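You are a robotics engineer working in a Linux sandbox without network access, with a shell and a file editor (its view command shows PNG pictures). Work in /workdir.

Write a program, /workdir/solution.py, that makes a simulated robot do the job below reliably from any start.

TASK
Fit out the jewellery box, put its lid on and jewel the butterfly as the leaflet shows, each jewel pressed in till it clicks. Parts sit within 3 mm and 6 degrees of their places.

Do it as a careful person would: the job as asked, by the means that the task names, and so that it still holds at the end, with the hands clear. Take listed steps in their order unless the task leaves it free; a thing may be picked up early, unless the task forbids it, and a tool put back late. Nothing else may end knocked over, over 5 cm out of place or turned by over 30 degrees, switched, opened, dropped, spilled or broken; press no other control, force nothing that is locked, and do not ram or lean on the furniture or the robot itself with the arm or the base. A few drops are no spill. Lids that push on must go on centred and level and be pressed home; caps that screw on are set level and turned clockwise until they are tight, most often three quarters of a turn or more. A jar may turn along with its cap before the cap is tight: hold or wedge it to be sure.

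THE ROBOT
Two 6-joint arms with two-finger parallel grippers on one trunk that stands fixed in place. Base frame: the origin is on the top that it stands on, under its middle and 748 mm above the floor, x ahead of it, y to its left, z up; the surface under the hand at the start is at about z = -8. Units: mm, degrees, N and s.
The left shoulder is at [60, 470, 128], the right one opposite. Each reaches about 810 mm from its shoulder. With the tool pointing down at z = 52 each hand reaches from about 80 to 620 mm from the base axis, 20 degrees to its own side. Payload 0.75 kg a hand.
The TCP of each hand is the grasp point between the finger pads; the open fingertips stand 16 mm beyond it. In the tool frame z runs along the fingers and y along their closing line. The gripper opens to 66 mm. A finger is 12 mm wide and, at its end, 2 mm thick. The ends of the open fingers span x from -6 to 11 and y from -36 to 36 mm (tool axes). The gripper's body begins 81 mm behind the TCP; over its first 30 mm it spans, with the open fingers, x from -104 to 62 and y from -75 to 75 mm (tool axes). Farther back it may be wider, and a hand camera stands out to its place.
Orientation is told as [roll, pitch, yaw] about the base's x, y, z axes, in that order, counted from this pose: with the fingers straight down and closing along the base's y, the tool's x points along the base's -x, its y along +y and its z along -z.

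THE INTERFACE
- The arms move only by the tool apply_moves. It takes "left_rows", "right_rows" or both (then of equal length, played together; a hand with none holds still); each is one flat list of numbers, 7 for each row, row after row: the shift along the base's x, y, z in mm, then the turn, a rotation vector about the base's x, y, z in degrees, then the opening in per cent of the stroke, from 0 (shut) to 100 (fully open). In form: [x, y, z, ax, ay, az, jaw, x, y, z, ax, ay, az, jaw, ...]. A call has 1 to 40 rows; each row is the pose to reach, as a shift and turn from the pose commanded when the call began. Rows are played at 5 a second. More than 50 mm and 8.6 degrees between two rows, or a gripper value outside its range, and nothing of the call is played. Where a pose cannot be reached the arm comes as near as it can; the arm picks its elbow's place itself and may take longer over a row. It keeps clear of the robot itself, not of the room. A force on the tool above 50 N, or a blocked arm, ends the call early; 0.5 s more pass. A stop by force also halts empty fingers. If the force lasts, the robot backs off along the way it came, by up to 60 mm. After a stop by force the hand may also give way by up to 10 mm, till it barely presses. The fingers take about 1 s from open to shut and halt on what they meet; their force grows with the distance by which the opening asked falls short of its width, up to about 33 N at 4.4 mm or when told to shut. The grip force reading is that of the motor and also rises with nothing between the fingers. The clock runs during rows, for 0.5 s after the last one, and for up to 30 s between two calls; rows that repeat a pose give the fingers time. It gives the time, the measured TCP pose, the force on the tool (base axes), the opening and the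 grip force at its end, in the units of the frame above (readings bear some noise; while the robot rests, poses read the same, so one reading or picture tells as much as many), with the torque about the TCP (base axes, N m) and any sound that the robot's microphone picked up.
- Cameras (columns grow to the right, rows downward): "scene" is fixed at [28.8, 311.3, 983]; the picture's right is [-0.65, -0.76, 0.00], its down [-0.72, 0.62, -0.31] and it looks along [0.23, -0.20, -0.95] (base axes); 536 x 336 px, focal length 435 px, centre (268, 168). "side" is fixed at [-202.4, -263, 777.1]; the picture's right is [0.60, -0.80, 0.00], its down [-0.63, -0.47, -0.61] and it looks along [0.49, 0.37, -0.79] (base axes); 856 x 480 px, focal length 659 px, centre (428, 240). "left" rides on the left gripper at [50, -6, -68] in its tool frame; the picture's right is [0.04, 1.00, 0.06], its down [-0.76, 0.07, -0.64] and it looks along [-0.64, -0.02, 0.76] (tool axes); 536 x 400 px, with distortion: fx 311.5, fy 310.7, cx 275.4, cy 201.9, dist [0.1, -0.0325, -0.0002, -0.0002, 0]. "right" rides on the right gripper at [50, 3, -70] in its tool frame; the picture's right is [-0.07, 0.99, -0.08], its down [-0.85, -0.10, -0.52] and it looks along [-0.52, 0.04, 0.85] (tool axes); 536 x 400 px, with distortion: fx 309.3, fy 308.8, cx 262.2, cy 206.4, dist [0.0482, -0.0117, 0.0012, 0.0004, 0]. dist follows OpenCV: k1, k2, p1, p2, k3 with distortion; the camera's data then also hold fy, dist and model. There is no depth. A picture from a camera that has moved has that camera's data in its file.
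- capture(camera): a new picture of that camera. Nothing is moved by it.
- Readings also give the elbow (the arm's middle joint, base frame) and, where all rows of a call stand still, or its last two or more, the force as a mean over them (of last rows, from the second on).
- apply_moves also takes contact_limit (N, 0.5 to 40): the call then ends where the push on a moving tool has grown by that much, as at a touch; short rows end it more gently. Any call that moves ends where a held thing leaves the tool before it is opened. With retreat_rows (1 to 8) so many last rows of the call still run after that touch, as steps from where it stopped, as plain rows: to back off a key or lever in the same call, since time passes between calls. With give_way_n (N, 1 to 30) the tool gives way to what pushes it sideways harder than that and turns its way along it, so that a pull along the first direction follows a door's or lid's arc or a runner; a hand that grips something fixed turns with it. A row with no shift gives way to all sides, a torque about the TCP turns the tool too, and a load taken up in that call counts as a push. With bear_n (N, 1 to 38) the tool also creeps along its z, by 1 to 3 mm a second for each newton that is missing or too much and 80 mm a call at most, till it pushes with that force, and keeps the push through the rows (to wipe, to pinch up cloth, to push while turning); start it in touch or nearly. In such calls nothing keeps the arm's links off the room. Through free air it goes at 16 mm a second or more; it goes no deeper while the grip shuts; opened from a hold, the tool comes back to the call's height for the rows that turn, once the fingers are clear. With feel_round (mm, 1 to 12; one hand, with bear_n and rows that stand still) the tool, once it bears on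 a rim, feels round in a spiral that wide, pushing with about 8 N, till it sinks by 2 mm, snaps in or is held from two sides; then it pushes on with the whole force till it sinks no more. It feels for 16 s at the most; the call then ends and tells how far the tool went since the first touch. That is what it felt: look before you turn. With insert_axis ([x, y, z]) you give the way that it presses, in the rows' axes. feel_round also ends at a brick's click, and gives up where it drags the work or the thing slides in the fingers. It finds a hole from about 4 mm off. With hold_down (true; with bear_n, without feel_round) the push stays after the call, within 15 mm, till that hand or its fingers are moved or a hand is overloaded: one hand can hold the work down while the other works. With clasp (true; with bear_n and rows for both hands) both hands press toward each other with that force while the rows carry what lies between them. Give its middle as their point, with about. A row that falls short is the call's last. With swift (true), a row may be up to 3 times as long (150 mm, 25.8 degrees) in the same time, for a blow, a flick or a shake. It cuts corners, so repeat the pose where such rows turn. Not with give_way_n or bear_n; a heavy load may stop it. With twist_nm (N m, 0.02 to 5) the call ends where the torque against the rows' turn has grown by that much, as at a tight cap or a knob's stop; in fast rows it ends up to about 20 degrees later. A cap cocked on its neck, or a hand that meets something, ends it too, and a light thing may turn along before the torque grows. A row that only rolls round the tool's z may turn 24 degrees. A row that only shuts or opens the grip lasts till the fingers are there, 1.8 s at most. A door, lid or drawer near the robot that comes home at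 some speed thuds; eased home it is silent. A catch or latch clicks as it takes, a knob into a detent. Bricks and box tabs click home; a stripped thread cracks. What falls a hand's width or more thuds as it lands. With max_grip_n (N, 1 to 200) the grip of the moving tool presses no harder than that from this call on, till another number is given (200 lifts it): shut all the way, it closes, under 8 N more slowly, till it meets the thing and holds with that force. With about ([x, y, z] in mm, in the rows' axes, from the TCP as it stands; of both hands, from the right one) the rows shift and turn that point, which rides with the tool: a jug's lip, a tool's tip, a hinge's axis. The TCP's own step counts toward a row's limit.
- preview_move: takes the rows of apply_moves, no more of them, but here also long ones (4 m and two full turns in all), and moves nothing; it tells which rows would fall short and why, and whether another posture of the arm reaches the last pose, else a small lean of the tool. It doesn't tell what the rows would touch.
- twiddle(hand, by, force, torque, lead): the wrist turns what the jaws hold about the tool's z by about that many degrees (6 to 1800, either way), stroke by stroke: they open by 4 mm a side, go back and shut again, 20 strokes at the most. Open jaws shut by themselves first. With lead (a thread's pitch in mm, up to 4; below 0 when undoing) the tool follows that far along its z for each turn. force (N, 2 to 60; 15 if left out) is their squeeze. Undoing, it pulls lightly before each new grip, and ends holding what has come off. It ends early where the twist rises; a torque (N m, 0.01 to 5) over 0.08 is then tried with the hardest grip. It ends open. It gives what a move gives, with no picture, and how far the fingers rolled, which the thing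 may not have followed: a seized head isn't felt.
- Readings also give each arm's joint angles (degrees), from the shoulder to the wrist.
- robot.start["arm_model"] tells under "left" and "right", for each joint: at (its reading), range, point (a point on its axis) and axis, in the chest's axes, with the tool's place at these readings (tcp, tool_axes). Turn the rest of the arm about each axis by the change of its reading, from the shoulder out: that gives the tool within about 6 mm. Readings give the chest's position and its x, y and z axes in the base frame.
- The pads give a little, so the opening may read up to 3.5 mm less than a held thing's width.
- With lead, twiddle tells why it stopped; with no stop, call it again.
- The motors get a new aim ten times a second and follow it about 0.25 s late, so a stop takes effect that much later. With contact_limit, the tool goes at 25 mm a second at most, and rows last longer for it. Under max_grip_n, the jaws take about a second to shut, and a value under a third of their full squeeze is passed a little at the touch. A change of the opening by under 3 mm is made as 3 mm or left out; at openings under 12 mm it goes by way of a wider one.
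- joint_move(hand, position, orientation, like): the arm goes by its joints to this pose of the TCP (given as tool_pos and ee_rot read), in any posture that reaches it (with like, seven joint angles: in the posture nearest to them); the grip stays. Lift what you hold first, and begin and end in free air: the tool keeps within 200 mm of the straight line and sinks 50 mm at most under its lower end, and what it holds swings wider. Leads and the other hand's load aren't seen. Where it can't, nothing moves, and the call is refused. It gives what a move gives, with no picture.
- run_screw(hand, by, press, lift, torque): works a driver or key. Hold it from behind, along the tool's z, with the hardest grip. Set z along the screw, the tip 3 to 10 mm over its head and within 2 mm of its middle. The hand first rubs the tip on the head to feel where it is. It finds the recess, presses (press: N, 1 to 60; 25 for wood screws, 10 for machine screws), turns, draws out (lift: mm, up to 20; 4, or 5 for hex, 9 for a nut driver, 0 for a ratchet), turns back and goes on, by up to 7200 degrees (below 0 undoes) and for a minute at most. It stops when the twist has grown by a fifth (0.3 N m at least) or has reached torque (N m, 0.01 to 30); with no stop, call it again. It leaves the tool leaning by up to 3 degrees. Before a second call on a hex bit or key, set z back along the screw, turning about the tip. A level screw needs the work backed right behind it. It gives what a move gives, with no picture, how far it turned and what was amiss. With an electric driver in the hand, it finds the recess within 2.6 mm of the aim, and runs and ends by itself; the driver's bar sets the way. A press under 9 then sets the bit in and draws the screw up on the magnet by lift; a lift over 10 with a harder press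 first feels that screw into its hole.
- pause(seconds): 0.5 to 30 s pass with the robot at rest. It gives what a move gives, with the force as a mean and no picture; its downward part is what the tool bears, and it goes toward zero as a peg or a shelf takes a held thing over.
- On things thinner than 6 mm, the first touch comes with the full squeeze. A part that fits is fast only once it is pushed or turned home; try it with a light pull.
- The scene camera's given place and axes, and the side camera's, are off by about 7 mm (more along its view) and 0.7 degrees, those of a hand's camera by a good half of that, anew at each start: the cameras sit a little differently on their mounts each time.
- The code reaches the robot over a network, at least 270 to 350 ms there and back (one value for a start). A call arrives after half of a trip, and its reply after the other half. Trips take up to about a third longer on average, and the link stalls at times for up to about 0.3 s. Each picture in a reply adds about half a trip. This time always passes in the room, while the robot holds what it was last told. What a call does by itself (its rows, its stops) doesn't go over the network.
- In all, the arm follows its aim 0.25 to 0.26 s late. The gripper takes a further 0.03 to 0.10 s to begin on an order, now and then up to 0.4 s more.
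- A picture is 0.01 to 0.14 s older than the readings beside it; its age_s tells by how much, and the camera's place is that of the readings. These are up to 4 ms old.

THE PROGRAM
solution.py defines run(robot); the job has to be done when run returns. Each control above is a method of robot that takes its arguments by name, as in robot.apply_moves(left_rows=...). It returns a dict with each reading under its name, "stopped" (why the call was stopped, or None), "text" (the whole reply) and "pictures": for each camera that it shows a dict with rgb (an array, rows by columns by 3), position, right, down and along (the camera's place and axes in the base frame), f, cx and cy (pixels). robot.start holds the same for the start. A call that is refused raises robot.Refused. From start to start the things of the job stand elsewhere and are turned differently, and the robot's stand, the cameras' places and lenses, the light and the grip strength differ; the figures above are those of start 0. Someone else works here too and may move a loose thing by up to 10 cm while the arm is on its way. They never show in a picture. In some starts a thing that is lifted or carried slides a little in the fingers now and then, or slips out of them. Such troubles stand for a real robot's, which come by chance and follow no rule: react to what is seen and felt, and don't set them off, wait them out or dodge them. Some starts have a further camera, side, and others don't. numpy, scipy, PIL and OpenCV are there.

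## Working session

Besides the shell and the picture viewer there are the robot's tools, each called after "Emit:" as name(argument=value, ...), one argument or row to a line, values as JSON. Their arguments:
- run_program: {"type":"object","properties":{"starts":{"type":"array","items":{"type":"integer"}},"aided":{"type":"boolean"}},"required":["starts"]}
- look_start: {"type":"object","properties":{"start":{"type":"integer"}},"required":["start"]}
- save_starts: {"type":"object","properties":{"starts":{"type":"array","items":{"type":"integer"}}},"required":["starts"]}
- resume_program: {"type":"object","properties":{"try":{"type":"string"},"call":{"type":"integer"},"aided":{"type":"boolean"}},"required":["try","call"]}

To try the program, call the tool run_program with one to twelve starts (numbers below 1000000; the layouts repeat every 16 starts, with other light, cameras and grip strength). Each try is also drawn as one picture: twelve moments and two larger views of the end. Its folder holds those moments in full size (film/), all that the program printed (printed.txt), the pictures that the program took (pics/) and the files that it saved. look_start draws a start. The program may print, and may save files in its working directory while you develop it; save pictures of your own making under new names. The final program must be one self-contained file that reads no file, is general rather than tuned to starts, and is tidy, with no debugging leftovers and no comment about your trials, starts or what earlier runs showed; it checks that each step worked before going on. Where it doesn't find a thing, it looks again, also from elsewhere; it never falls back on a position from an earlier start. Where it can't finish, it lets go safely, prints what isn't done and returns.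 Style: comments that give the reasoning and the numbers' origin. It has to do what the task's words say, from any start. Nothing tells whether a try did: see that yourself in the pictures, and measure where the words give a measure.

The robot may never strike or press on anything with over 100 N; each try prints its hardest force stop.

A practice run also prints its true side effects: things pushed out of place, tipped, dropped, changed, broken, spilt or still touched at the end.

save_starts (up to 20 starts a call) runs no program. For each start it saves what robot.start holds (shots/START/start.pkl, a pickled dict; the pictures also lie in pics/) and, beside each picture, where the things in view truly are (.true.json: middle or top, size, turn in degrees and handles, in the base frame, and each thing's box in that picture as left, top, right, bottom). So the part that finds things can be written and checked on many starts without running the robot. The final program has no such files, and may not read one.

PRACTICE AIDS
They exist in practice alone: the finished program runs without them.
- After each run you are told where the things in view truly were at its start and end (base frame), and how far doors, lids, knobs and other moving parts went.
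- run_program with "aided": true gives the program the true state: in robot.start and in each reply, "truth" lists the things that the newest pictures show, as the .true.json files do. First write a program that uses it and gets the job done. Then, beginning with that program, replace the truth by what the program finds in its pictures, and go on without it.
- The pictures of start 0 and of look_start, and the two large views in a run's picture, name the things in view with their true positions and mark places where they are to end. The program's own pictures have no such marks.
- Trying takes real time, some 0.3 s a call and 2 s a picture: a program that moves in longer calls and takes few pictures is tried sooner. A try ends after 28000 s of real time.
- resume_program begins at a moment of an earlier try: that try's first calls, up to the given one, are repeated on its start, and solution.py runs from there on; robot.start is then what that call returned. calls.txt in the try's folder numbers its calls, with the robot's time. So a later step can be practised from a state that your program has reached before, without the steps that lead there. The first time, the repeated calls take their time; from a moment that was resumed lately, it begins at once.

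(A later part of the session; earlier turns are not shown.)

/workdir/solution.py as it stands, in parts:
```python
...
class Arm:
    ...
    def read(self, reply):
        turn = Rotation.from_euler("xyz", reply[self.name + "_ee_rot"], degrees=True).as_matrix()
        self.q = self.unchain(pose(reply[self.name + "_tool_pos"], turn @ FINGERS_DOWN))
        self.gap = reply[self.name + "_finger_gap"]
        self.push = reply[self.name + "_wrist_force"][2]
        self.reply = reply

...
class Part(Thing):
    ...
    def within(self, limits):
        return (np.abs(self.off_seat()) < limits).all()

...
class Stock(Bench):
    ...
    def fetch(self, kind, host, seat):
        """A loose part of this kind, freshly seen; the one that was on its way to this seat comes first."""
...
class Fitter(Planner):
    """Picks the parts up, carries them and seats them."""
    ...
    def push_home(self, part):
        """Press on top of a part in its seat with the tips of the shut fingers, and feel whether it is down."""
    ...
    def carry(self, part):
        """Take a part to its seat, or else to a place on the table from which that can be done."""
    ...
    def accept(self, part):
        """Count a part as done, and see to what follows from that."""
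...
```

```bash
cd /workdir && cmp solution.py final_v3.py && echo same; cat build.py; cat dev_run.py; cat dev_log.py
```

```text
same
import glob,sys
src='\n'.join(open(f).read().rstrip('\n')+'\n' for f in sorted(glob.glob('src/*.py')))
open('sol.py','w').write(src)
extra=''.join('\n\n'+open(f).read() for f in sys.argv[1:])
open('solution.py','w').write(src+extra)
def run(robot):
    b = begin(robot)
    _advance = Fitter.advance; last = [None]
    class Enough(BaseException): pass
    def advance(s, kind, host, seat):
        k = [x[2] is seat for x in s.steps].index(True)
        if k >= globals().get('UPTO', 99): raise Enough
        if last[0] is None: note('table', b.table, b.left.errors, b.right.errors, where(b.box), tru(b.box))
        if k != last[0]: mark(b); note('=====', k, kind)
        last[0] = k
        return _advance(s, kind, host, seat)
    Fitter.advance = advance
    try:
        try: b.work()
        except Enough: pass
        b.withdraw()
    except Exception: traceback.print_exc(file=sys.stdout)
    print('done', len(b.box.guests) + len(b.lid.guests), 'calls', SPY.n, 'cpu %.0f' % time.process_time())
    dump(b)
import pickle, time, traceback, zlib, base64, io, sys
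np.set_printoptions(precision=1, suppress=True, linewidth=200)
LOG, MARKS, NOTES = [], {}, []
class Spy:
    def __init__(s, robot):
        s.r = robot; s.start = robot.start; s.Refused = robot.Refused; s.truth = robot.start.get('truth'); s.n = 0; s.t = 0
    def __getattr__(s, k):
        f = getattr(s.r, k)
        def g(**a):
            r = f(**a); s.n += 1; s.t = r.get('time_s', s.t)
            if k == 'capture': s.pic = r['pictures'][a['camera']]; s.truth = r.get('truth')
            else:
                LOG.append(dict(kind=k, n=s.n, args=a, tag=tags(), r={x: y for x, y in r.items() if x not in ('pictures', 'truth')}))
                for x in r['text'].split('\n'):
                    if 'heard' in x: note(x)
                if r['stopped']: note('STOPPED', r['stopped'], tags())
            return r
        return g
def tags():
    f = sys._getframe(2); tag = []
    while f and len(tag) < 7:
        if f.f_code.co_name not in ('wrapped', 'play', 'follow'): tag.append(f.f_code.co_name)
        f = f.f_back
    return tag
def note(*a):
    NOTES.append('%d %.0fs ' % (SPY.n, SPY.t) + ' '.join('%.2f' % x if isinstance(x, float) else str(x) for x in a))
_look = Arm.look
def look(self):
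    v = _look(self)
    p = dict(self.robot.pic); p['rgb'] = cv2.imencode('.png', np.asarray(p['rgb']))[1]
    v.n = self.robot.n
    LOG.append(dict(kind='look', n=self.robot.n, h=self.name, pic=p, truth=self.robot.truth, q=v.q, gap=v.gap, pose=v.pose, tag=tags(), state=freeze(BENCH)))
    return v
Arm.look = look
class Freezer(pickle.Pickler):
    def persistent_id(s, o):
        if isinstance(o, Spy): return 'SPY'
        if isinstance(o, View): return 'NOTHING'
        if isinstance(o, type) and globals().get(o.__name__) is o and o.__module__ == Arm.__module__: return o.__name__
class Thawer(pickle.Unpickler):
    def persistent_load(s, k): return globals().get(k)
def freeze(b):
    f = io.BytesIO(); s, b.sightings = b.sightings, []; Freezer(f).dump(b); b.sightings = s; return f.getvalue()
def mark(b, label=''):
    MARKS[b.robot.n] = freeze(b); note('MARK', label)
def dump(b):
    mark(b, 'end'); pickle.dump(dict(log=LOG, marks=MARKS), open('log.pkl', 'wb')); open('notes.txt', 'w').write('\n'.join(NOTES) + '\n')
def begin(robot):
    global SPY, BENCH
    SPY = Spy(robot)
    if 'RESUME' in globals():
        SPY.n = RESUME[0]; BENCH = Thawer(io.BytesIO(zlib.decompress(base64.b64decode(RESUME[1])))).load()
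    else: BENCH = Fitter(SPY)
    return BENCH
def tru(part):
    T = [t for t in SPY.truth or [] if t['name'].endswith(part.name)]
    if not T or part.pose is None: return ''
    t = min(T, key=lambda t: norm(t['centre'] - part.pose[:3, 3]))
    return 'TRUE %s %s y%d t%d' % (t['name'][:9], np.array(t['centre'], int), t['yaw'], t['tilt'])
def where(p): return 'None' if p.pose is None else '%s y%.0f t%.0f' % (p.pose[:3, 3], heading(p.pose[:3, 0]), tilt(p.pose))
def watch(cls, name, after, before=lambda *a, **k: None):
    f = getattr(cls, name)
    def wrapped(*a, **k):
        m = before(*a, **k); r = f(*a, **k); note(name, *after(r, m, *a, **k)); return r
    setattr(cls, name, wrapped)
_best_fit = best_fit
def best_fit(fits, least):
    global LAST
    f = _best_fit(fits, least); g = f or max(fits, key=lambda f: f.share, default=None)
    LAST = g and '%.2f/%d %s' % (g.share, g.found, g.values[:6]); return f
_trouble = Trouble.__init__
def trouble_init(s, *a): note('TROUBLE', *a); _trouble(s, *a)
Trouble.__init__ = trouble_init
watch(Thing, 'track', lambda r, m, t, v, d, *_: (t.name, d, r or 'FAILED', LAST))
watch(Stock, 'find_clasp', lambda r, m, b: (np.array([b.box.clasp_votes(v) * 10 for t, v, _ in b.sightings if t is b.box]),))
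watch(Part, 'in_host', lambda r, m, *a: (LAST,)); watch(Jewel, 'in_host', lambda r, m, *a: (LAST,))
watch(Arm, 'lower', lambda r, m, a, T, *_: ('from', m, 'to', (apply(a.tool(), TIP) - apply(T, TIP)) @ rot_z(heading(T[:3, 0])), 'push', a.push), lambda a, T, *_: (apply(a.tool(), TIP) - apply(T, TIP)) @ rot_z(heading(T[:3, 0])))
watch(Stock, 'inspect', lambda r, m, b, p, a: (a.name, r or 'FAILED', [k[:9] for k in p.kinds], where(p), tru(p), 'off %s' % p.off_seat() if p.host and norm(p.off_seat()[:3]) < 30 else ''))
watch(Stock, 'locate', lambda r, m, b, t, *a: (t.name, where(t), tru(t)))
watch(Stock, 'take_stock', lambda r, m, b, *a, **k: ('; '.join('%s %s' % (t.name, 'LOST' if t.lost else where(t)) for t in (b.board, *b.dividers) if not getattr(t, 'done', 0)), ' '.join('%s%d' % (j.pose[:2, 3].astype(int), len(j.kinds)) for j in b.jewels if not j.done)))
watch(Planner, 'plan', lambda r, m, b, p: (r[0].name, 'lean', r[1].lean, 'at', apply(r[1].pose, TIP), 'cost', r[2].cost, 'open', r[2].opening, 'direct' if r[3] else 'VIA TABLE', '%.1fs' % (time.process_time() - m)), lambda *a: time.process_time())
watch(Fitter, 'check_hold', lambda r, m, b, a, v, **k: ('gap', a.gap, LAST, '' if r else 'UNSEEN', 'slid', (a.hold - inverse(a.grasp.pose))[:3, 3], pose_twist(a.hold @ a.grasp.pose)[3:], tru(a.load)))
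watch(Fitter, 'press', lambda r, m, b, a, p: ('push', LOG[-2]['r'][a.name + '_wrist_force'][2], 'off', apply(inverse(p.host.pose @ p.seat), (a.tool() @ a.hold)[:3, 3] if a.load else apply(a.tool(), TIP) - Z * p.hull[:, 2].max()), 'clicks', int(a.clicked)))
watch(Fitter, 'push_home', lambda r, m, b, p: (p.name, 'ok' if p.pressed else 'JAMMED'))
watch(Bench, 'adjust', lambda r, m, b: (r or 'FAILED', len(b.sightings)))
```

```bash
cd /workdir && cat src/60_stock.py; cat dev_div.py
```

```text
# ---------------------------------------------------------------------------------------------
# Finding the things, and finding them again when they have moved.
# ---------------------------------------------------------------------------------------------

class Stock(Bench):
    """Keeps track of where everything lies."""

    clasp_found = False

    def close_views(self, arm, point, distance, ways=(-Z, -Z), unlike=()):
        first = self.look_at(arm, point, distance, ways[0], unlike)
        return [first, self.look_at(arm, point, distance, ways[1], [*unlike, first])]

    def doubt_lid(self):
        """Count the lid as loose till it is seen to be still home."""
        if self.lid.done:
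            self.box.guests.remove(self.lid)
            self.box.pose[2, 3] = self.table

    def locate(self, thing, arm=None):
        """Search for box or lid round its last place, then measure it from close by. Gives those close views."""
        self.doubt_lid()
        middle, facing, views, thing.lost = thing.pose[:3, 3], thing.pose[:3, 0], [], True
        arm = arm or self.nearer_arm(middle)
        for shift in np.vstack([(0, 0, 0), ring(80, 4), Y * 220, Y * -220]):
            views.append(self.look_at(arm, middle + shift, 320, unlike=views[-1:]))
            fit = self.spot(thing, views[-1:], middle + shift, 170) or self.spot(thing, views, middle, 170)
            if not fit:
                continue
            if thing is self.lid:
                thing.pressed &= fit.pose[2, 3] > self.table + BOX_TOP - 12         # in case it has come off again
            # The box looks alike both ways round, but being pushed does not turn it that far.
            yaw = heading(fit.pose[:3, 0]) + 180 * (thing is self.box and fit.pose[:3, 0] @ facing < 0)
            thing.pose, thing.lost = pose((*fit.pose[:2, 3], self.table + self.height(thing)), rot_z(yaw)), False
            close = self.close_views(arm, apply(thing.pose, thing.hull).mean(0), 230)
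            thing.lost = not thing.track(close, 4)
            if not thing.lost:
                return close
        raise Trouble(f"the {thing.name} is nowhere to be seen")

    def find_clasp(self):
        """Tell the box's front from its back, by the pictures from all round it and if need be by more."""
        views = [view for thing, view, seen in self.sightings
                 if thing is self.box and norm((view.pose @ seen - self.box.pose)[:3, 3]) < 5]
        for side in (1, -1, 1, -1, 0):
            votes = sum(self.box.clasp_votes(view) for view in views)
            if abs(votes) > 0.3 * abs(side):
                self.box.pose, self.clasp_found = self.box.pose @ pose(R=rot_z(180 * (votes < 0))), True
                return
            wall = apply(self.box.pose, (0, side * BOX_Y, 35))
            views.append(self.look_at(self.nearer_arm(wall), wall, 230, self.box.pose[:3, :3] @ (0, -side, -1),
                                      views[-2:]))
        raise Trouble("the clasp cannot be made out")

    def survey(self, wide):
        """Pictures of the parts' side of the bench, which is to the right of the box; or of all of it."""
        rows = np.arange(-500, 700, 110) if wide else self.box.pose[1, 3] + np.arange(-420, 0, 110)
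        views = []
        for k, y in enumerate(rows[::-1]):
            for x in (200, 340)[::(-1) ** k]:
                point = np.array([x, y, self.table + 15])
                views.append(self.look_at(self.nearer_arm(point), point, 260))
        return views

    def find_board(self, views, middle, radius):
        hits = scan(views, board_edges(Z), middle, radius, range(0, 360, 3), 3)
        fit = best_fit([fit_pose(views, board_edges, T, (4, 4, 1, 0.1, 0.1, 3), FINE) for _, T in hits], 0.45)
        if fit:
            self.board.pose, self.board.lost = fit.pose, False

    def find_dividers(self, views, middle, radius):
        for divider in self.dividers:
            if not divider.done:
                hits = [hit for floor in (BOARD_TOP, 0) for hit in
                        scan(views, divider.edges(Z), middle + Z * (floor + DIVIDER_TOP), radius, range(0, 180, 2), 2)]
                fit = best_fit([fit_pose(views, divider.edges, T, (4, 3, 2, 0.1, 0.5, 2), FINE)
                                for score, T in hits if score > 0.2], 0.75)
                divider.lost = not fit
                if fit:
                    divider.pose = fit.pose
                    views = [view.without([divider]) for view in views]

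    def leads(self, views, middle, radius, search, colours, width):
        """(strength, place, colour) of what may be a part of this width on the table or on the box, the best first."""
        found = []
        known = [thing for thing in self.placed() if thing is not self.board]
        for floor, reach, hidden in ((middle, radius, known),
                                     (self.box.pose[:3, 3] + Z * (20 + 32 * self.lid.pressed), 130, self.lid.guests)):
            cell = 1.35 + width / 48
            places = level_grid(floor + Z * (8 + width / 4), cell, int(2 * reach / cell))
            flat = [top_down(view.without(hidden), places) for view in views]
            # Many things are grey, so a grey spot counts for less.
            found += [(strength * (0.7 if colour == GREY else 1), place, colour)
                      for colour in colours for strength, place in spots(flat, places, colour, width)
                      if (floor is middle) != (np.abs(apply(inverse(self.box.pose), place)[:2]) < (BOX_X, BOX_Y)).all()]
        # Left out: the trunk's foot, the floor behind the bench's edge, and what seems to lie behind the leaflet.
        found = [(strength, place, colour) for strength, place, colour in found
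                 if strength > (0.07 if search else 0.13) and norm(place) > TRUNK_RADIUS + 12 and -20 < place[0] < 540]
        return sorted(found, key=self.promise, reverse=True)

    def promise(self, lead):
        """Spots at the far back are likely drawings on the leaflet, and places tried in vain make way for others."""
        strength, place, _ = lead
        return strength * 0.4 ** ((place[0] > 440) + sum(norm((place - blank)[:2]) < 15 for blank in self.blanks))

    def find_pad(self, views, middle, radius, search):
        self.pad.lost = True
        for _, place, _ in self.leads(views, middle, radius, search, [PURPLE], 80)[:3]:
            self.pad.pose = pose(place)
            if self.inspect(self.pad, self.nearer_arm(place)):
                return

    def find_jewels(self, views, middle, radius, search):
        # A faint spot does not show in every survey, so earlier ones are kept; only the last search starts afresh.
        self.jewels = [jewel for jewel in self.jewels if jewel.done or (search < 2 and not jewel.lost)]
        most = len(self.jewels) - len(self.lid.guests) + 16 + 5 * search
        leads = self.leads(views, middle, radius, search, [GREY, *HUES] + [DARK] * bool(search), 32)
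        for strength, place, _ in leads:
            colours = {lead[2] for lead in leads if norm(lead[1] - place) < 15 and lead[0] > 0.7 * strength}
            if search > 1 or colours & {GREY, DARK}:
                colours = HUES
            jewel = Jewel([kind for kind in JEWELS if JEWELS[kind][1] in colours], pose(place))
            if len(self.jewels) < most and not jewel.near(self.jewels, 15):
                self.jewels.append(jewel)

    def take_stock(self, search=0):
        """Find the board and all loose parts but the lid. The first time, the arms are also calibrated there.

        A first search for a missing part also follows up faint spots; a second one covers the whole bench.
        """
        wide = search > 1
        views, first_time = self.survey(wide), self.board.lost
        middle = np.array([290, 100 if wide else self.box.pose[1, 3] - 250, self.table])
        area = middle, 620 if wide else 280
        self.find_board(views, *area)
        self.find_dividers([view.without([self.box]) for view in views], *area)
        # The metal back of a jewel mirrors the table, so it takes pictures from all round to bring it out.
        if (first_time or (search and self.pad.done)) and not self.board.lost:
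            for arm, count in ((self.right, 6), (self.left, 4)):
                views += self.circle(arm, self.board.pose[:3, 3], count)
                if first_time:
                    self.polish(arm, views, [thing for thing in (self.board, *self.dividers) if not thing.lost])
        if not self.pad.done:
            self.find_pad(views, *area, search)
        if self.pad.done or not self.jewels:
            self.find_jewels(views, *area, search)

    def inspect(self, part, arm):
        """Look closely at a part, and at its host if it is in or on that. False if the part is not there."""
        part.lost, host, fit = True, part.host, None
        ways = np.array(part.sight_lines) @ rot_z(heading(part.pose[:3, 0])).T
        views = self.close_views(arm, part.pose[:3, 3], part.look_from, ways)
        hosted = host and part is not self.lid and norm(part.off_seat()[:3]) < 30
        if hosted:
            place = inverse(host.pose) @ part.pose
            if not host.track([view.without([part]) for view in views], 3):
                self.locate(host, arm)
                views = self.close_views(arm, (host.pose @ place)[:3, 3], part.look_from, ways)
            part.pose = host.pose @ place
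            fit = part.in_host(views)
        fit = fit or part.recognise(views)
        if not fit and part.doubtful:
            fit = part.recognise(self.close_views(arm, part.pose[:3, 3], part.look_from, ways, views))
        if fit:
            part.pose = fit.pose
            # A doubtful jewel that rests on nothing known is a drawing on the leaflet; one in a filled hole is no news.
            part.lost = part in self.jewels and (not (hosted or self.ground(part) or fit.worth > 0.8)
                                                 or part.near(self.lid.guests, 8))
        if part.lost:
            self.blanks.append(part.pose[:3, 3])
        elif part in self.jewels:
            for other in self.jewels:        # a jewel that lies over may have shown as two spots
                other.lost |= other is not part and not other.done and other.near([part], 24)
        return not part.lost

    def ground(self, jewel):
        """Two pictures leave a jewel's height in doubt, so rest it on table, board or lid. False if it is on none."""
        floors = [0, BOARD_TOP]
        if not self.board.lost:
            place = apply(inverse(self.board.pose), jewel.pose[:3, 3])[:2]
            beyond = (np.abs(place) - (BOARD_X, BOARD_Y)).max()
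            floors = [0] * int(beyond > -6) + [BOARD_TOP] * int(beyond < 6)
            if norm(BOARD_HOLES[:, :2] - place).min() < 7 and tilt(jewel.pose) < 5:
                floors = [BOARD_TOP + BEZEL - PEG_END]
        rise = min(self.table + np.r_[floors, LID_ON_BOX - 2] - apply(jewel.pose, jewel.hull)[:, 2].min(), key=abs)
        if abs(rise) < 5:
            jewel.pose = shifted(jewel.pose, Z * 0.85 * rise)
        return abs(rise) < 5

    def fetch(self, kind, host, seat):
        """A loose part of this kind, freshly seen; the one that was on its way to this seat comes first."""
        fitter = self.nearer_arm((host.pose @ seat)[:3, 3])
        for search in range(3):
            if search and kind in self.lid.kinds:
                self.locate(self.lid)
            elif search:
                self.take_stock(search)
            for part in sorted(self.parts(), key=lambda part: (part.seat is not seat, len(part.kinds) > 2)):
                if kind in part.kinds and not part.done and not part.lost:
                    part.host, part.seat, place = host, seat, part.pose[:3, 3]
                    arm = fitter if norm((fitter.shoulder - place)[:2]) < 600 else self.nearer_arm(place)
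                    if self.inspect(part, arm) and kind in part.kinds:
                        return part
        raise Trouble(f"the {kind} is nowhere to be seen")
UPTO = 3
def old_way(self, seat):
    rim = BOX_TOP - FLOOR
    entry = [(4.8, 0, rim + 16), (4.8, 0, rim + 12), (-3.6, 0, rim), (-3.6, 0, rim - 3)]
    way = [shifted(self.slanted(np.interp(z, (rim - 17, rim - 3), (0, -8)), 0), (x, y, z))
           for x, y, z in (*entry, *helix(rim - 3.5, rim - 27, 2, 4) * MIRROR_X)]
    return [way[:20], way[20:36], way[36:]]
WAYS = dict(A=old_way, B=Divider.way_in)
ERR = [(1.5, 1.2, 1.1), (-1.5, -1.2, -1.1), (-1.5, 1.2, -1.1), (1.5, -1.2, 1.1), (0, 0, 1.8), (0, 0, -1.8)]
PLAN = {0: [(v, e) for e in ((1.5, 1.2, -0.9), (-1.5, -1.2, 0.9)) for v in 'AB'], 1: [], 2: [(v, e) for e in ERR for v in 'AB']}
ST = dict(trial=None, first=True, rounds=None)
_Counter = Counter
def Counter():
    ST['rounds'] = _Counter(); return ST['rounds']
def way_in(self, seat):
    k = len(BENCH.box.guests)
    if PLAN[k] and ST['first']:
        ST['trial'] = v, (x, y, a) = PLAN[k].pop(0); ST['first'] = False
        ST['way'] = [[pose((x, y, 0), rot_z(a)) @ T for T in s] for s in WAYS[v](self, seat)]
        return ST['way']
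    return WAYS['B'](self, seat)
Divider.way_in = way_in
_gone = Fitter.gone_in
def gone_in(s, arm, end, tries):
    h = arm.over(end); r = _gone(s, arm, end, tries)
    note('TRIAL' if ST['trial'] else 'RETRY', len(s.box.guests), ST['trial'], r, h)
    if ST['trial']: ST['way'][:] = WAYS['B'](arm.load, None); ST['trial'] = None
    return r
Fitter.gone_in = gone_in
_accept = Fitter.accept
def accept(s, part):
    ST['first'] = True; ST['rounds'].clear(); s.failures = []; part.rests = 0
    if PLAN[len(s.box.guests)]: return s.carry(part)
    _accept(s, part)
Fitter.accept = accept
```

```bash
cd /workdir && cat > dev_pad.py <<'E'
UPTO = 4
def advance(self, kind, host, seat):
    part = self.fetch(kind, host, seat)
    fussy = part is self.pad and part.pushes < 2 and not part.within((1.0, 1.4, 3.5, 5, 5, 5.6))
    if part.pressed and part.within(part.leeway) and not fussy:
        self.accept(part)
    elif part.pushes < 2 and (part.within(part.leeway) or part.within(part.in_seat)):
        self.push_home(part)
    else:
        self.carry(part)
Fitter.advance = advance
E
python3 build.py dev_pad.py dev_log.py dev_run.py && python3 -c "import ast;ast.parse(open('solution.py').read())"
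```

```text
(no output)
```

Emit:
run_program(
  starts=[525,513,517,521,524,526,527,265,267,285,271,405],
  aided=true,
)

```text
start 525: the program ran to its end; ended at 896 s after 360 calls; force stops 0; side effects: none; picture: runs/046_start525/film.png
truly, at the start (base frame, mm): walnut jewellery box middle [263.0, 138.0, 21.0], turned 44.0 degrees; butterfly lid middle [284.0, 441.0, 15.0], turned -148.0 degrees; long divider middle [342.0, -87.0, 22.0], turned 93.0 degrees; short divider middle [370.0, -43.0, 22.0], turned 93.0 degrees; short divider middle [400.0, -42.0, 22.0], turned -87.0 degrees; purple ring pad middle [430.0, -201.0, 18.0], turned -43.0 degrees; large teal jewel middle [250.0, -7.0, 12.0], turned -103.0 degrees; large teal jewel middle [258.0, -175.0, 12.0], turned 58.0 degrees; small pink jewel middle [254.0, -91.0, 11.0], turned 5.0 degrees; small pink jewel middle [298.0, -131.0, 11.0], turned 100.0 degrees; small blue jewel middle [292.0, -5.0, 11.0], turned -87.0 degrees; small blue jewel middle [326.0, -207.0, 6.0], turned -53.0 degrees; large purple jewel middle [296.0, -89.0, 12.0], turned -51.0 degrees; large purple jewel middle [294.0, -47.0, 12.0], turned 5.0 degrees; small teal jewel middle [252.0, -49.0, 11.0], turned -44.0 degrees; small teal jewel middle [256.0, -133.0, 11.0], turned -161.0 degrees
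truly, at the end (base frame, mm): walnut jewellery box middle [262.0, 140.0, 21.0], turned 44.0 degrees; butterfly lid middle [284.0, 441.0, 15.0], turned -148.0 degrees; long divider middle [261.0, 140.0, 20.0], turned 44.0 degrees; short divider middle [282.0, 159.0, 20.0], turned 134.0 degrees; short divider middle [241.0, 119.0, 20.0], turned -46.0 degrees; purple ring pad middle [282.0, 118.0, 22.0], turned -136.0 degrees; large teal jewel middle [250.0, -7.0, 12.0], turned -103.0 degrees; large teal jewel middle [258.0, -175.0, 12.0], turned 58.0 degrees; small pink jewel middle [254.0, -91.0, 11.0], turned 5.0 degrees; small pink jewel middle [298.0, -131.0, 11.0], turned 100.0 degrees; small blue jewel middle [292.0, -5.0, 11.0], turned -87.0 degrees; small blue jewel middle [326.0, -207.0, 6.0], turned -53.0 degrees; large purple jewel middle [296.0, -89.0, 12.0], turned -51.0 degrees; large purple jewel middle [294.0, -47.0, 12.0], turned 5.0 degrees; small teal jewel middle [252.0, -49.0, 11.0], turned -44.0 degrees; small teal jewel middle [256.0, -133.0, 11.0], turned -161.0 degrees
done 4 calls 360 cpu 34

start 513: the program ran to its end; ended at 851 s after 328 calls; force stops 0; side effects: none; picture: runs/046_start513/film.png
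truly, at the start (base frame, mm): walnut jewellery box middle [312.0, 174.0, 23.0], turned 175.0 degrees; butterfly lid middle [324.0, 387.0, 16.0], turned -46.0 degrees; long divider middle [306.0, -86.0, 23.0], turned 81.0 degrees; short divider middle [356.0, -48.0, 23.0], turned 86.0 degrees; short divider middle [398.0, -56.0, 23.0], turned 86.0 degrees; purple ring pad middle [390.0, -180.0, 25.0], turned -61.0 degrees; large teal jewel middle [281.0, 41.0, 8.0], turned 176.0 degrees; large teal jewel middle [280.0, -42.0, 13.0], turned 167.0 degrees; small pink jewel middle [177.0, -129.0, 8.0], turned 162.0 degrees; small pink jewel middle [327.0, 40.0, 8.0], turned -40.0 degrees; small blue jewel middle [274.0, -126.0, 13.0], turned 117.0 degrees; small blue jewel middle [298.0, -198.0, 8.0], turned 60.0 degrees; large purple jewel middle [247.0, -192.0, 8.0], turned -44.0 degrees; large purple jewel middle [277.0, -84.0, 13.0], turned 27.0 degrees; small teal jewel middle [238.0, -39.0, 13.0], turned 108.0 degrees; small teal jewel middle [414.0, -56.0, 8.0], turned 24.0 degrees
truly, at the end (base frame, mm): walnut jewellery box middle [313.0, 174.0, 23.0], turned 176.0 degrees; butterfly lid middle [324.0, 387.0, 16.0], turned -46.0 degrees; long divider middle [313.0, 174.0, 22.0], turned 176.0 degrees; short divider middle [343.0, 171.0, 22.0], turned -94.0 degrees; short divider middle [284.0, 176.0, 22.0], turned -94.0 degrees; purple ring pad middle [315.0, 203.0, 23.0], turned 175.0 degrees; large teal jewel middle [281.0, 41.0, 8.0], turned 176.0 degrees; large teal jewel middle [280.0, -42.0, 13.0], turned 167.0 degrees; small pink jewel middle [177.0, -129.0, 8.0], turned 162.0 degrees; small pink jewel middle [327.0, 40.0, 8.0], turned -40.0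 degrees; small blue jewel middle [274.0, -126.0, 13.0], turned 117.0 degrees; small blue jewel middle [298.0, -198.0, 8.0], turned 60.0 degrees; large purple jewel middle [247.0, -192.0, 8.0], turned -44.0 degrees; large purple jewel middle [277.0, -84.0, 13.0], turned 27.0 degrees; small teal jewel middle [238.0, -39.0, 13.0], turned 108.0 degrees; small teal jewel middle [414.0, -56.0, 8.0], turned 24.0 degrees
done 4 calls 328 cpu 33

start 517: the program ran to its end; ended at 751 s after 290 calls; force stops 0; side effects: none; picture: runs/046_start517/film.png
truly, at the start (base frame, mm): walnut jewellery box middle [219.0, 3.0, 16.0], turned 91.0 degrees; butterfly lid middle [222.0, 268.0, 10.0], turned -76.0 degrees; long divider middle [295.0, -300.0, 16.0], turned 85.0 degrees; short divider middle [328.0, -260.0, 16.0], turned 85.0 degrees; short divider middle [348.0, -263.0, 16.0], turned 86.0 degrees; purple ring pad middle [344.0, -388.0, 18.0], turned 41.0 degrees; large teal jewel middle [211.0, -176.0, 1.0], turned 92.0 degrees; large teal jewel middle [249.0, -296.0, 7.0], turned -151.0 degrees; small pink jewel middle [203.0, -334.0, 6.0], turned 103.0 degrees; small pink jewel middle [293.0, -156.0, 1.0], turned -77.0 degrees; small blue jewel middle [207.0, -292.0, 6.0], turned 124.0 degrees; small blue jewel middle [242.0, -379.0, 6.0], turned -168.0 degrees; large purple jewel middle [200.0, -376.0, 7.0], turned 13.0 degrees; large purple jewel middle [252.0, -254.0, 7.0], turned 44.0 degrees; small teal jewel middle [211.0, -250.0, 6.0], turned 167.0 degrees; small teal jewel middle [245.0, -338.0, 6.0], turned 80.0 degrees
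truly, at the end (base frame, mm): walnut jewellery box middle [222.0, 9.0, 16.0], turned 91.0 degrees; butterfly lid middle [222.0, 268.0, 10.0], turned -76.0 degrees; long divider middle [222.0, 9.0, 15.0], turned 91.0 degrees; short divider middle [221.0, 38.0, 15.0], turned -179.0 degrees; short divider middle [223.0, -20.0, 15.0], turned -179.0 degrees; purple ring pad middle [250.0, 9.0, 17.0], turned 90.0 degrees; large teal jewel middle [211.0, -176.0, 1.0], turned 92.0 degrees; large teal jewel middle [250.0, -296.0, 7.0], turned -151.0 degrees; small pink jewel middle [204.0, -334.0, 6.0], turned 103.0 degrees; small pink jewel middle [293.0, -156.0, 1.0], turned -77.0 degrees; small blue jewel middle [208.0, -292.0, 6.0], turned 124.0 degrees; small blue jewel middle [243.0, -379.0, 6.0], turned -168.0 degrees; large purple jewel middle [201.0, -376.0, 7.0], turned 12.0 degrees; large purple jewel middle [254.0, -254.0, 7.0], turned 44.0 degrees; small teal jewel middle [212.0, -250.0, 6.0], turned 166.0 degrees; small teal jewel middle [246.0, -337.0, 6.0], turned 80.0 degrees
done 4 calls 290 cpu 31

start 521: the program ran to its end; ended at 848 s after 343 calls; force stops 0; side effects: none; picture: runs/046_start521/film.png
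truly, at the start (base frame, mm): walnut jewellery box middle [348.0, 143.0, 18.0], turned -179.0 degrees; butterfly lid middle [345.0, 353.0, 11.0], turned 56.0 degrees; long divider middle [332.0, -59.0, 18.0], turned 86.0 degrees; short divider middle [365.0, -19.0, 18.0], turned 86.0 degrees; short divider middle [407.0, -16.0, 18.0], turned 85.0 degrees; purple ring pad middle [374.0, -128.0, 20.0], turned 63.0 degrees; large teal jewel middle [289.0, -14.0, 9.0], turned 126.0 degrees; large teal jewel middle [286.0, -56.0, 9.0], turned 59.0 degrees; small pink jewel middle [170.0, -116.0, 2.0], turned -85.0 degrees; small pink jewel middle [284.0, -98.0, 8.0], turned 144.0 degrees; small blue jewel middle [244.0, -53.0, 8.0], turned 3.0 degrees; small blue jewel middle [343.0, -194.0, 3.0], turned -178.0 degrees; large purple jewel middle [239.0, -137.0, 9.0], turned 164.0 degrees; large purple jewel middle [250.0, 30.0, 9.0], turned -175.0 degrees; small teal jewel middle [292.0, 28.0, 8.0], turned 17.0 degrees; small teal jewel middle [247.0, -11.0, 8.0], turned -35.0 degrees
truly, at the end (base frame, mm): walnut jewellery box middle [347.0, 144.0, 18.0], turned -178.0 degrees; butterfly lid middle [345.0, 353.0, 11.0], turned 56.0 degrees; long divider middle [347.0, 143.0, 17.0], turned -178.0 degrees; short divider middle [318.0, 142.0, 17.0], turned 91.0 degrees; short divider middle [376.0, 144.0, 17.0], turned 91.0 degrees; purple ring pad middle [345.0, 173.0, 18.0], turned -179.0 degrees; large teal jewel middle [289.0, -14.0, 9.0], turned 126.0 degrees; large teal jewel middle [287.0, -56.0, 9.0], turned 59.0 degrees; small pink jewel middle [170.0, -116.0, 2.0], turned -85.0 degrees; small pink jewel middle [284.0, -98.0, 8.0], turned 144.0 degrees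; small blue jewel middle [245.0, -54.0, 8.0], turned 3.0 degrees; small blue jewel middle [343.0, -194.0, 3.0], turned -178.0 degrees; large purple jewel middle [239.0, -137.0, 9.0], turned 164.0 degrees; large purple jewel middle [250.0, 30.0, 9.0], turned -175.0 degrees; small teal jewel middle [292.0, 28.0, 8.0], turned 17.0 degrees; small teal jewel middle [248.0, -12.0, 8.0], turned -35.0 degrees
done 4 calls 343 cpu 34

start 524: the program ran to its end; ended at 834 s after 320 calls; force stops 0; side effects: none; picture: runs/046_start524/film.png
truly, at the start (base frame, mm): walnut jewellery box middle [266.0, 6.0, 17.0], turned 172.0 degrees; butterfly lid middle [245.0, 264.0, 11.0], turned 120.0 degrees; long divider middle [332.0, -241.0, 17.0], turned 91.0 degrees; short divider middle [360.0, -198.0, 17.0], turned 91.0 degrees; short divider middle [401.0, -206.0, 17.0], turned 90.0 degrees; purple ring pad middle [379.0, -306.0, 19.0], turned 18.0 degrees; large teal jewel middle [241.0, -159.0, 8.0], turned -161.0 degrees; large teal jewel middle [246.0, -327.0, 8.0], turned -145.0 degrees; small pink jewel middle [245.0, -285.0, 7.0], turned -70.0 degrees; small pink jewel middle [283.0, -158.0, 7.0], turned 36.0 degrees; small blue jewel middle [220.0, -114.0, 2.0], turned -27.0 degrees; small blue jewel middle [300.0, -353.0, 2.0], turned -14.0 degrees; large purple jewel middle [286.0, -242.0, 8.0], turned 58.0 degrees; large purple jewel middle [275.0, -113.0, 3.0], turned -162.0 degrees; small teal jewel middle [287.0, -284.0, 7.0], turned 168.0 degrees; small teal jewel middle [390.0, -110.0, 2.0], turned 115.0 degrees
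truly, at the end (base frame, mm): walnut jewellery box middle [266.0, 7.0, 17.0], turned 171.0 degrees; butterfly lid middle [245.0, 264.0, 11.0], turned 120.0 degrees; long divider middle [266.0, 6.0, 16.0], turned 171.0 degrees; short divider middle [238.0, 11.0, 16.0], turned 81.0 degrees; short divider middle [295.0, 2.0, 16.0], turned -99.0 degrees; purple ring pad middle [270.0, 35.0, 18.0], turned -14.0 degrees; large teal jewel middle [242.0, -159.0, 8.0], turned -161.0 degrees; large teal jewel middle [246.0, -327.0, 8.0], turned -145.0 degrees; small pink jewel middle [245.0, -285.0, 7.0], turned -70.0 degrees; small pink jewel middle [284.0, -158.0, 7.0], turned 36.0 degrees; small blue jewel middle [220.0, -114.0, 2.0], turned -27.0 degrees; small blue jewel middle [300.0, -353.0, 2.0], turned -14.0 degrees; large purple jewel middle [286.0, -242.0, 8.0], turned 58.0 degrees; large purple jewel middle [275.0, -113.0, 3.0], turned -162.0 degrees; small teal jewel middle [287.0, -284.0, 7.0], turned 168.0 degrees; small teal jewel middle [390.0, -110.0, 2.0], turned 115.0 degrees
done 4 calls 320 cpu 32

start 526: the program ran to its end; ended at 816 s after 315 calls; force stops 0; side effects: none; picture: runs/046_start526/film.png
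truly, at the start (base frame, mm): walnut jewellery box middle [274.0, 239.0, 22.0], turned -85.0 degrees; butterfly lid middle [312.0, 539.0, 15.0], turned -177.0 degrees; long divider middle [289.0, -22.0, 22.0], turned 84.0 degrees; short divider middle [334.0, 8.0, 22.0], turned 86.0 degrees; short divider middle [353.0, 13.0, 22.0], turned 84.0 degrees; purple ring pad middle [348.0, -122.0, 23.0], turned -148.0 degrees; large teal jewel middle [210.0, 70.0, 12.0], turned -63.0 degrees; large teal jewel middle [243.0, -18.0, 12.0], turned -89.0 degrees; small pink jewel middle [202.0, -13.0, 12.0], turned -6.0 degrees; small pink jewel middle [263.0, 110.0, 7.0], turned -6.0 degrees; small blue jewel middle [239.0, -59.0, 12.0], turned 144.0 degrees; small blue jewel middle [292.0, -133.0, 5.0], turned -94.0 degrees; large purple jewel middle [203.0, -124.0, 7.0], turned -109.0 degrees; large purple jewel middle [248.0, 24.0, 12.0], turned -11.0 degrees; small teal jewel middle [197.0, -55.0, 12.0], turned -147.0 degrees; small teal jewel middle [206.0, 28.0, 12.0], turned 38.0 degrees
truly, at the end (base frame, mm): walnut jewellery box middle [274.0, 238.0, 22.0], turned -85.0 degrees; butterfly lid middle [312.0, 539.0, 15.0], turned -177.0 degrees; long divider middle [275.0, 238.0, 21.0], turned -85.0 degrees; short divider middle [272.0, 267.0, 21.0], turned 5.0 degrees; short divider middle [278.0, 209.0, 21.0], turned -175.0 degrees; purple ring pad middle [246.0, 236.0, 22.0], turned 93.0 degrees; large teal jewel middle [210.0, 70.0, 12.0], turned -63.0 degrees; large teal jewel middle [243.0, -18.0, 12.0], turned -89.0 degrees; small pink jewel middle [202.0, -13.0, 12.0], turned -6.0 degrees; small pink jewel middle [263.0, 110.0, 7.0], turned -6.0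 degrees; small blue jewel middle [239.0, -59.0, 12.0], turned 144.0 degrees; small blue jewel middle [292.0, -134.0, 5.0], turned -94.0 degrees; large purple jewel middle [203.0, -124.0, 7.0], turned -109.0 degrees; large purple jewel middle [248.0, 24.0, 12.0], turned -11.0 degrees; small teal jewel middle [197.0, -55.0, 12.0], turned -147.0 degrees; small teal jewel middle [206.0, 28.0, 12.0], turned 38.0 degrees
done 4 calls 315 cpu 33

start 527: the program ran to its end; ended at 883 s after 355 calls; force stops 0; side effects: none; picture: runs/046_start527/film.png
truly, at the start (base frame, mm): walnut jewellery box middle [304.0, 167.0, 18.0], turned 105.0 degrees; butterfly lid middle [268.0, 462.0, 11.0], turned -2.0 degrees; long divider middle [293.0, -92.0, 18.0], turned 84.0 degrees; short divider middle [335.0, -53.0, 18.0], turned 87.0 degrees; short divider middle [365.0, -55.0, 18.0], turned 87.0 degrees; purple ring pad middle [370.0, -183.0, 20.0], turned -25.0 degrees; large teal jewel middle [259.0, -49.0, 9.0], turned -104.0 degrees; large teal jewel middle [257.0, -91.0, 9.0], turned -28.0 degrees; small pink jewel middle [254.0, -133.0, 8.0], turned 37.0 degrees; small pink jewel middle [273.0, 35.0, 3.0], turned -41.0 degrees; small blue jewel middle [203.0, 39.0, 3.0], turned 115.0 degrees; small blue jewel middle [212.0, -130.0, 8.0], turned 95.0 degrees; large purple jewel middle [220.0, -5.0, 9.0], turned 165.0 degrees; large purple jewel middle [210.0, -172.0, 9.0], turned -159.0 degrees; small teal jewel middle [252.0, -175.0, 8.0], turned 55.0 degrees; small teal jewel middle [215.0, -88.0, 8.0], turned 123.0 degrees
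truly, at the end (base frame, mm): walnut jewellery box middle [304.0, 166.0, 18.0], turned 105.0 degrees; butterfly lid middle [268.0, 462.0, 11.0], turned -2.0 degrees; long divider middle [304.0, 166.0, 17.0], turned 105.0 degrees; short divider middle [312.0, 138.0, 17.0], turned 15.0 degrees; short divider middle [296.0, 193.0, 17.0], turned -165.0 degrees; purple ring pad middle [333.0, 172.0, 18.0], turned -72.0 degrees; large teal jewel middle [259.0, -49.0, 9.0], turned -104.0 degrees; large teal jewel middle [257.0, -91.0, 9.0], turned -28.0 degrees; small pink jewel middle [254.0, -133.0, 8.0], turned 37.0 degrees; small pink jewel middle [273.0, 35.0, 3.0], turned -41.0 degrees; small blue jewel middle [203.0, 39.0, 3.0], turned 115.0 degrees; small blue jewel middle [212.0, -130.0, 8.0], turned 95.0 degrees; large purple jewel middle [220.0, -5.0, 9.0], turned 165.0 degrees; large purple jewel middle [210.0, -172.0, 9.0], turned -159.0 degrees; small teal jewel middle [252.0, -175.0, 8.0], turned 55.0 degrees; small teal jewel middle [215.0, -88.0, 8.0], turned 123.0 degrees
done 4 calls 355 cpu 34

start 265: the program ran to its end; ended at 841 s after 329 calls; force stops 0; side effects: none; picture: runs/046_start265/film.png
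truly, at the start (base frame, mm): walnut jewellery box middle [348.0, 143.0, 18.0], turned -179.0 degrees; butterfly lid middle [345.0, 354.0, 11.0], turned 56.0 degrees; long divider middle [332.0, -59.0, 18.0], turned 86.0 degrees; short divider middle [365.0, -19.0, 18.0], turned 86.0 degrees; short divider middle [407.0, -16.0, 18.0], turned 85.0 degrees; purple ring pad middle [374.0, -128.0, 20.0], turned 63.0 degrees; large teal jewel middle [289.0, -14.0, 9.0], turned 126.0 degrees; large teal jewel middle [286.0, -56.0, 9.0], turned 59.0 degrees; small pink jewel middle [172.0, -104.0, 2.0], turned 51.0 degrees; small pink jewel middle [284.0, -98.0, 8.0], turned 144.0 degrees; small blue jewel middle [244.0, -53.0, 8.0], turned 3.0 degrees; small blue jewel middle [343.0, -194.0, 3.0], turned -178.0 degrees; large purple jewel middle [239.0, -137.0, 9.0], turned 164.0 degrees; large purple jewel middle [250.0, 31.0, 9.0], turned -175.0 degrees; small teal jewel middle [292.0, 28.0, 8.0], turned 17.0 degrees; small teal jewel middle [247.0, -11.0, 8.0], turned -35.0 degrees
truly, at the end (base frame, mm): walnut jewellery box middle [348.0, 144.0, 18.0], turned -178.0 degrees; butterfly lid middle [345.0, 354.0, 11.0], turned 56.0 degrees; long divider middle [349.0, 144.0, 17.0], turned -178.0 degrees; short divider middle [320.0, 142.0, 17.0], turned 92.0 degrees; short divider middle [378.0, 144.0, 17.0], turned -88.0 degrees; purple ring pad middle [348.0, 173.0, 18.0], turned -180.0 degrees; large teal jewel middle [290.0, -14.0, 9.0], turned 126.0 degrees; large teal jewel middle [287.0, -56.0, 9.0], turned 59.0 degrees; small pink jewel middle [172.0, -104.0, 2.0], turned 51.0 degrees; small pink jewel middle [284.0, -98.0, 8.0], turned 144.0 degrees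; small blue jewel middle [245.0, -53.0, 8.0], turned 3.0 degrees; small blue jewel middle [343.0, -194.0, 3.0], turned -178.0 degrees; large purple jewel middle [240.0, -137.0, 9.0], turned 164.0 degrees; large purple jewel middle [251.0, 30.0, 9.0], turned -175.0 degrees; small teal jewel middle [293.0, 27.0, 8.0], turned 17.0 degrees; small teal jewel middle [248.0, -12.0, 8.0], turned -35.0 degrees
done 4 calls 329 cpu 33

start 267: the program ran to its end; ended at 894 s after 364 calls; force stops 0; side effects: none; picture: runs/046_start267/film.png
truly, at the start (base frame, mm): walnut jewellery box middle [350.0, 194.0, 23.0], turned -16.0 degrees; butterfly lid middle [276.0, 440.0, 17.0], turned 79.0 degrees; long divider middle [328.0, -57.0, 24.0], turned 88.0 degrees; short divider middle [361.0, -17.0, 24.0], turned 86.0 degrees; short divider middle [391.0, -19.0, 24.0], turned 86.0 degrees; purple ring pad middle [370.0, -126.0, 25.0], turned 166.0 degrees; large teal jewel middle [285.0, -12.0, 14.0], turned 66.0 degrees; large teal jewel middle [282.0, -54.0, 14.0], turned -81.0 degrees; small pink jewel middle [238.0, -93.0, 13.0], turned -73.0 degrees; small pink jewel middle [374.0, 73.0, 8.0], turned -131.0 degrees; small blue jewel middle [243.0, -10.0, 13.0], turned -13.0 degrees; small blue jewel middle [277.0, -138.0, 13.0], turned 98.0 degrees; large purple jewel middle [235.0, -135.0, 14.0], turned -158.0 degrees; large purple jewel middle [246.0, 32.0, 14.0], turned -60.0 degrees; small teal jewel middle [280.0, -96.0, 13.0], turned 105.0 degrees; small teal jewel middle [240.0, -52.0, 13.0], turned -87.0 degrees
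truly, at the end (base frame, mm): walnut jewellery box middle [349.0, 194.0, 23.0], turned -16.0 degrees; butterfly lid middle [276.0, 440.0, 17.0], turned 79.0 degrees; long divider middle [349.0, 194.0, 22.0], turned -16.0 degrees; short divider middle [377.0, 186.0, 22.0], turned 74.0 degrees; short divider middle [321.0, 203.0, 22.0], turned 74.0 degrees; purple ring pad middle [342.0, 166.0, 24.0], turned -19.0 degrees; large teal jewel middle [285.0, -12.0, 14.0], turned 66.0 degrees; large teal jewel middle [282.0, -54.0, 14.0], turned -81.0 degrees; small pink jewel middle [237.0, -94.0, 13.0], turned -73.0 degrees; small pink jewel middle [374.0, 73.0, 8.0], turned -131.0 degrees; small blue jewel middle [243.0, -10.0, 13.0], turned -12.0 degrees; small blue jewel middle [277.0, -138.0, 13.0], turned 98.0 degrees; large purple jewel middle [235.0, -135.0, 14.0], turned -158.0 degrees; large purple jewel middle [245.0, 32.0, 14.0], turned -60.0 degrees; small teal jewel middle [279.0, -96.0, 13.0], turned 105.0 degrees; small teal jewel middle [240.0, -52.0, 13.0], turned -87.0 degrees
done 4 calls 364 cpu 34

start 285: the program ran to its end; ended at 807 s after 320 calls; force stops 0; side effects: none; picture: runs/046_start285/film.png
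truly, at the start (base frame, mm): walnut jewellery box middle [263.0, 138.0, 21.0], turned 44.0 degrees; butterfly lid middle [284.0, 441.0, 15.0], turned -148.0 degrees; long divider middle [342.0, -87.0, 22.0], turned 93.0 degrees; short divider middle [370.0, -43.0, 22.0], turned 93.0 degrees; short divider middle [400.0, -42.0, 22.0], turned -87.0 degrees; purple ring pad middle [432.0, -203.0, 18.0], turned -48.0 degrees; large teal jewel middle [250.0, -7.0, 12.0], turned -103.0 degrees; large teal jewel middle [258.0, -175.0, 12.0], turned 58.0 degrees; small pink jewel middle [254.0, -91.0, 11.0], turned 5.0 degrees; small pink jewel middle [298.0, -131.0, 11.0], turned 100.0 degrees; small blue jewel middle [292.0, -5.0, 11.0], turned -87.0 degrees; small blue jewel middle [326.0, -207.0, 6.0], turned -53.0 degrees; large purple jewel middle [296.0, -89.0, 12.0], turned -51.0 degrees; large purple jewel middle [294.0, -47.0, 12.0], turned 5.0 degrees; small teal jewel middle [252.0, -49.0, 11.0], turned -44.0 degrees; small teal jewel middle [256.0, -133.0, 11.0], turned -161.0 degrees
truly, at the end (base frame, mm): walnut jewellery box middle [263.0, 137.0, 21.0], turned 43.0 degrees; butterfly lid middle [284.0, 441.0, 15.0], turned -148.0 degrees; long divider middle [263.0, 137.0, 20.0], turned 43.0 degrees; short divider middle [284.0, 157.0, 20.0], turned 133.0 degrees; short divider middle [242.0, 117.0, 20.0], turned -46.0 degrees; purple ring pad middle [283.0, 116.0, 22.0], turned -136.0 degrees; large teal jewel middle [251.0, -7.0, 12.0], turned -103.0 degrees; large teal jewel middle [258.0, -174.0, 12.0], turned 58.0 degrees; small pink jewel middle [255.0, -90.0, 11.0], turned 5.0 degrees; small pink jewel middle [298.0, -131.0, 11.0], turned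 100.0 degrees; small blue jewel middle [293.0, -5.0, 11.0], turned -88.0 degrees; small blue jewel middle [326.0, -207.0, 6.0], turned -53.0 degrees; large purple jewel middle [297.0, -89.0, 12.0], turned -52.0 degrees; large purple jewel middle [295.0, -47.0, 12.0], turned 5.0 degrees; small teal jewel middle [253.0, -49.0, 11.0], turned -44.0 degrees; small teal jewel middle [257.0, -132.0, 11.0], turned -161.0 degrees
done 4 calls 320 cpu 33

start 271: the program ran to its end; ended at 914 s after 354 calls; force stops 0; side effects: none; picture: runs/046_start271/film.png
truly, at the start (base frame, mm): walnut jewellery box middle [304.0, 167.0, 18.0], turned 105.0 degrees; butterfly lid middle [268.0, 462.0, 11.0], turned -2.0 degrees; long divider middle [293.0, -92.0, 18.0], turned 84.0 degrees; short divider middle [335.0, -53.0, 18.0], turned 87.0 degrees; short divider middle [365.0, -55.0, 18.0], turned 87.0 degrees; purple ring pad middle [370.0, -183.0, 20.0], turned -25.0 degrees; large teal jewel middle [259.0, -49.0, 9.0], turned -104.0 degrees; large teal jewel middle [257.0, -91.0, 9.0], turned -28.0 degrees; small pink jewel middle [254.0, -133.0, 8.0], turned 37.0 degrees; small pink jewel middle [273.0, 35.0, 3.0], turned -41.0 degrees; small blue jewel middle [203.0, 39.0, 3.0], turned 115.0 degrees; small blue jewel middle [212.0, -130.0, 8.0], turned 95.0 degrees; large purple jewel middle [220.0, -5.0, 9.0], turned 165.0 degrees; large purple jewel middle [210.0, -172.0, 9.0], turned -159.0 degrees; small teal jewel middle [252.0, -175.0, 8.0], turned 55.0 degrees; small teal jewel middle [215.0, -88.0, 8.0], turned 123.0 degrees
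truly, at the end (base frame, mm): walnut jewellery box middle [305.0, 166.0, 18.0], turned 105.0 degrees; butterfly lid middle [268.0, 462.0, 11.0], turned -2.0 degrees; long divider middle [305.0, 166.0, 17.0], turned 105.0 degrees; short divider middle [312.0, 138.0, 17.0], turned -165.0 degrees; short divider middle [297.0, 195.0, 17.0], turned 15.0 degrees; purple ring pad middle [332.0, 175.0, 18.0], turned -74.0 degrees; large teal jewel middle [259.0, -49.0, 9.0], turned -104.0 degrees; large teal jewel middle [257.0, -91.0, 9.0], turned -28.0 degrees; small pink jewel middle [254.0, -133.0, 8.0], turned 37.0 degrees; small pink jewel middle [273.0, 35.0, 3.0], turned -41.0 degrees; small blue jewel middle [203.0, 39.0, 3.0], turned 115.0 degrees; small blue jewel middle [212.0, -130.0, 8.0], turned 95.0 degrees; large purple jewel middle [220.0, -5.0, 9.0], turned 165.0 degrees; large purple jewel middle [210.0, -172.0, 9.0], turned -159.0 degrees; small teal jewel middle [252.0, -175.0, 8.0], turned 55.0 degrees; small teal jewel middle [215.0, -88.0, 8.0], turned 123.0 degrees
done 4 calls 354 cpu 34

start 405: the program ran to its end; ended at 742 s after 291 calls; force stops 0; side effects: none; picture: runs/046_start405/film.png
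truly, at the start (base frame, mm): walnut jewellery box middle [219.0, 3.0, 16.0], turned 91.0 degrees; butterfly lid middle [222.0, 268.0, 10.0], turned -76.0 degrees; long divider middle [295.0, -300.0, 16.0], turned 85.0 degrees; short divider middle [328.0, -260.0, 16.0], turned 85.0 degrees; short divider middle [348.0, -263.0, 16.0], turned 86.0 degrees; purple ring pad middle [344.0, -388.0, 18.0], turned 41.0 degrees; large teal jewel middle [211.0, -176.0, 1.0], turned 92.0 degrees; large teal jewel middle [249.0, -296.0, 7.0], turned -151.0 degrees; small pink jewel middle [203.0, -334.0, 6.0], turned 103.0 degrees; small pink jewel middle [293.0, -156.0, 1.0], turned -77.0 degrees; small blue jewel middle [207.0, -292.0, 6.0], turned 124.0 degrees; small blue jewel middle [242.0, -379.0, 6.0], turned -168.0 degrees; large purple jewel middle [200.0, -376.0, 7.0], turned 13.0 degrees; large purple jewel middle [252.0, -254.0, 7.0], turned 44.0 degrees; small teal jewel middle [211.0, -250.0, 6.0], turned 167.0 degrees; small teal jewel middle [245.0, -337.0, 6.0], turned 80.0 degrees
truly, at the end (base frame, mm): walnut jewellery box middle [219.0, 1.0, 16.0], turned 92.0 degrees; butterfly lid middle [222.0, 268.0, 10.0], turned -76.0 degrees; long divider middle [219.0, 1.0, 15.0], turned 92.0 degrees; short divider middle [220.0, -28.0, 15.0], turned -178.0 degrees; short divider middle [218.0, 30.0, 15.0], turned 2.0 degrees; purple ring pad middle [247.0, 2.0, 17.0], turned 92.0 degrees; large teal jewel middle [211.0, -176.0, 1.0], turned 92.0 degrees; large teal jewel middle [248.0, -296.0, 7.0], turned -151.0 degrees; small pink jewel middle [203.0, -334.0, 6.0], turned 103.0 degrees; small pink jewel middle [293.0, -156.0, 1.0], turned -77.0 degrees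; small blue jewel middle [207.0, -292.0, 6.0], turned 124.0 degrees; small blue jewel middle [241.0, -379.0, 6.0], turned -168.0 degrees; large purple jewel middle [200.0, -376.0, 7.0], turned 13.0 degrees; large purple jewel middle [252.0, -254.0, 7.0], turned 44.0 degrees; small teal jewel middle [210.0, -250.0, 6.0], turned 167.0 degrees; small teal jewel middle [245.0, -338.0, 6.0], turned 80.0 degrees
done 4 calls 291 cpu 31
```

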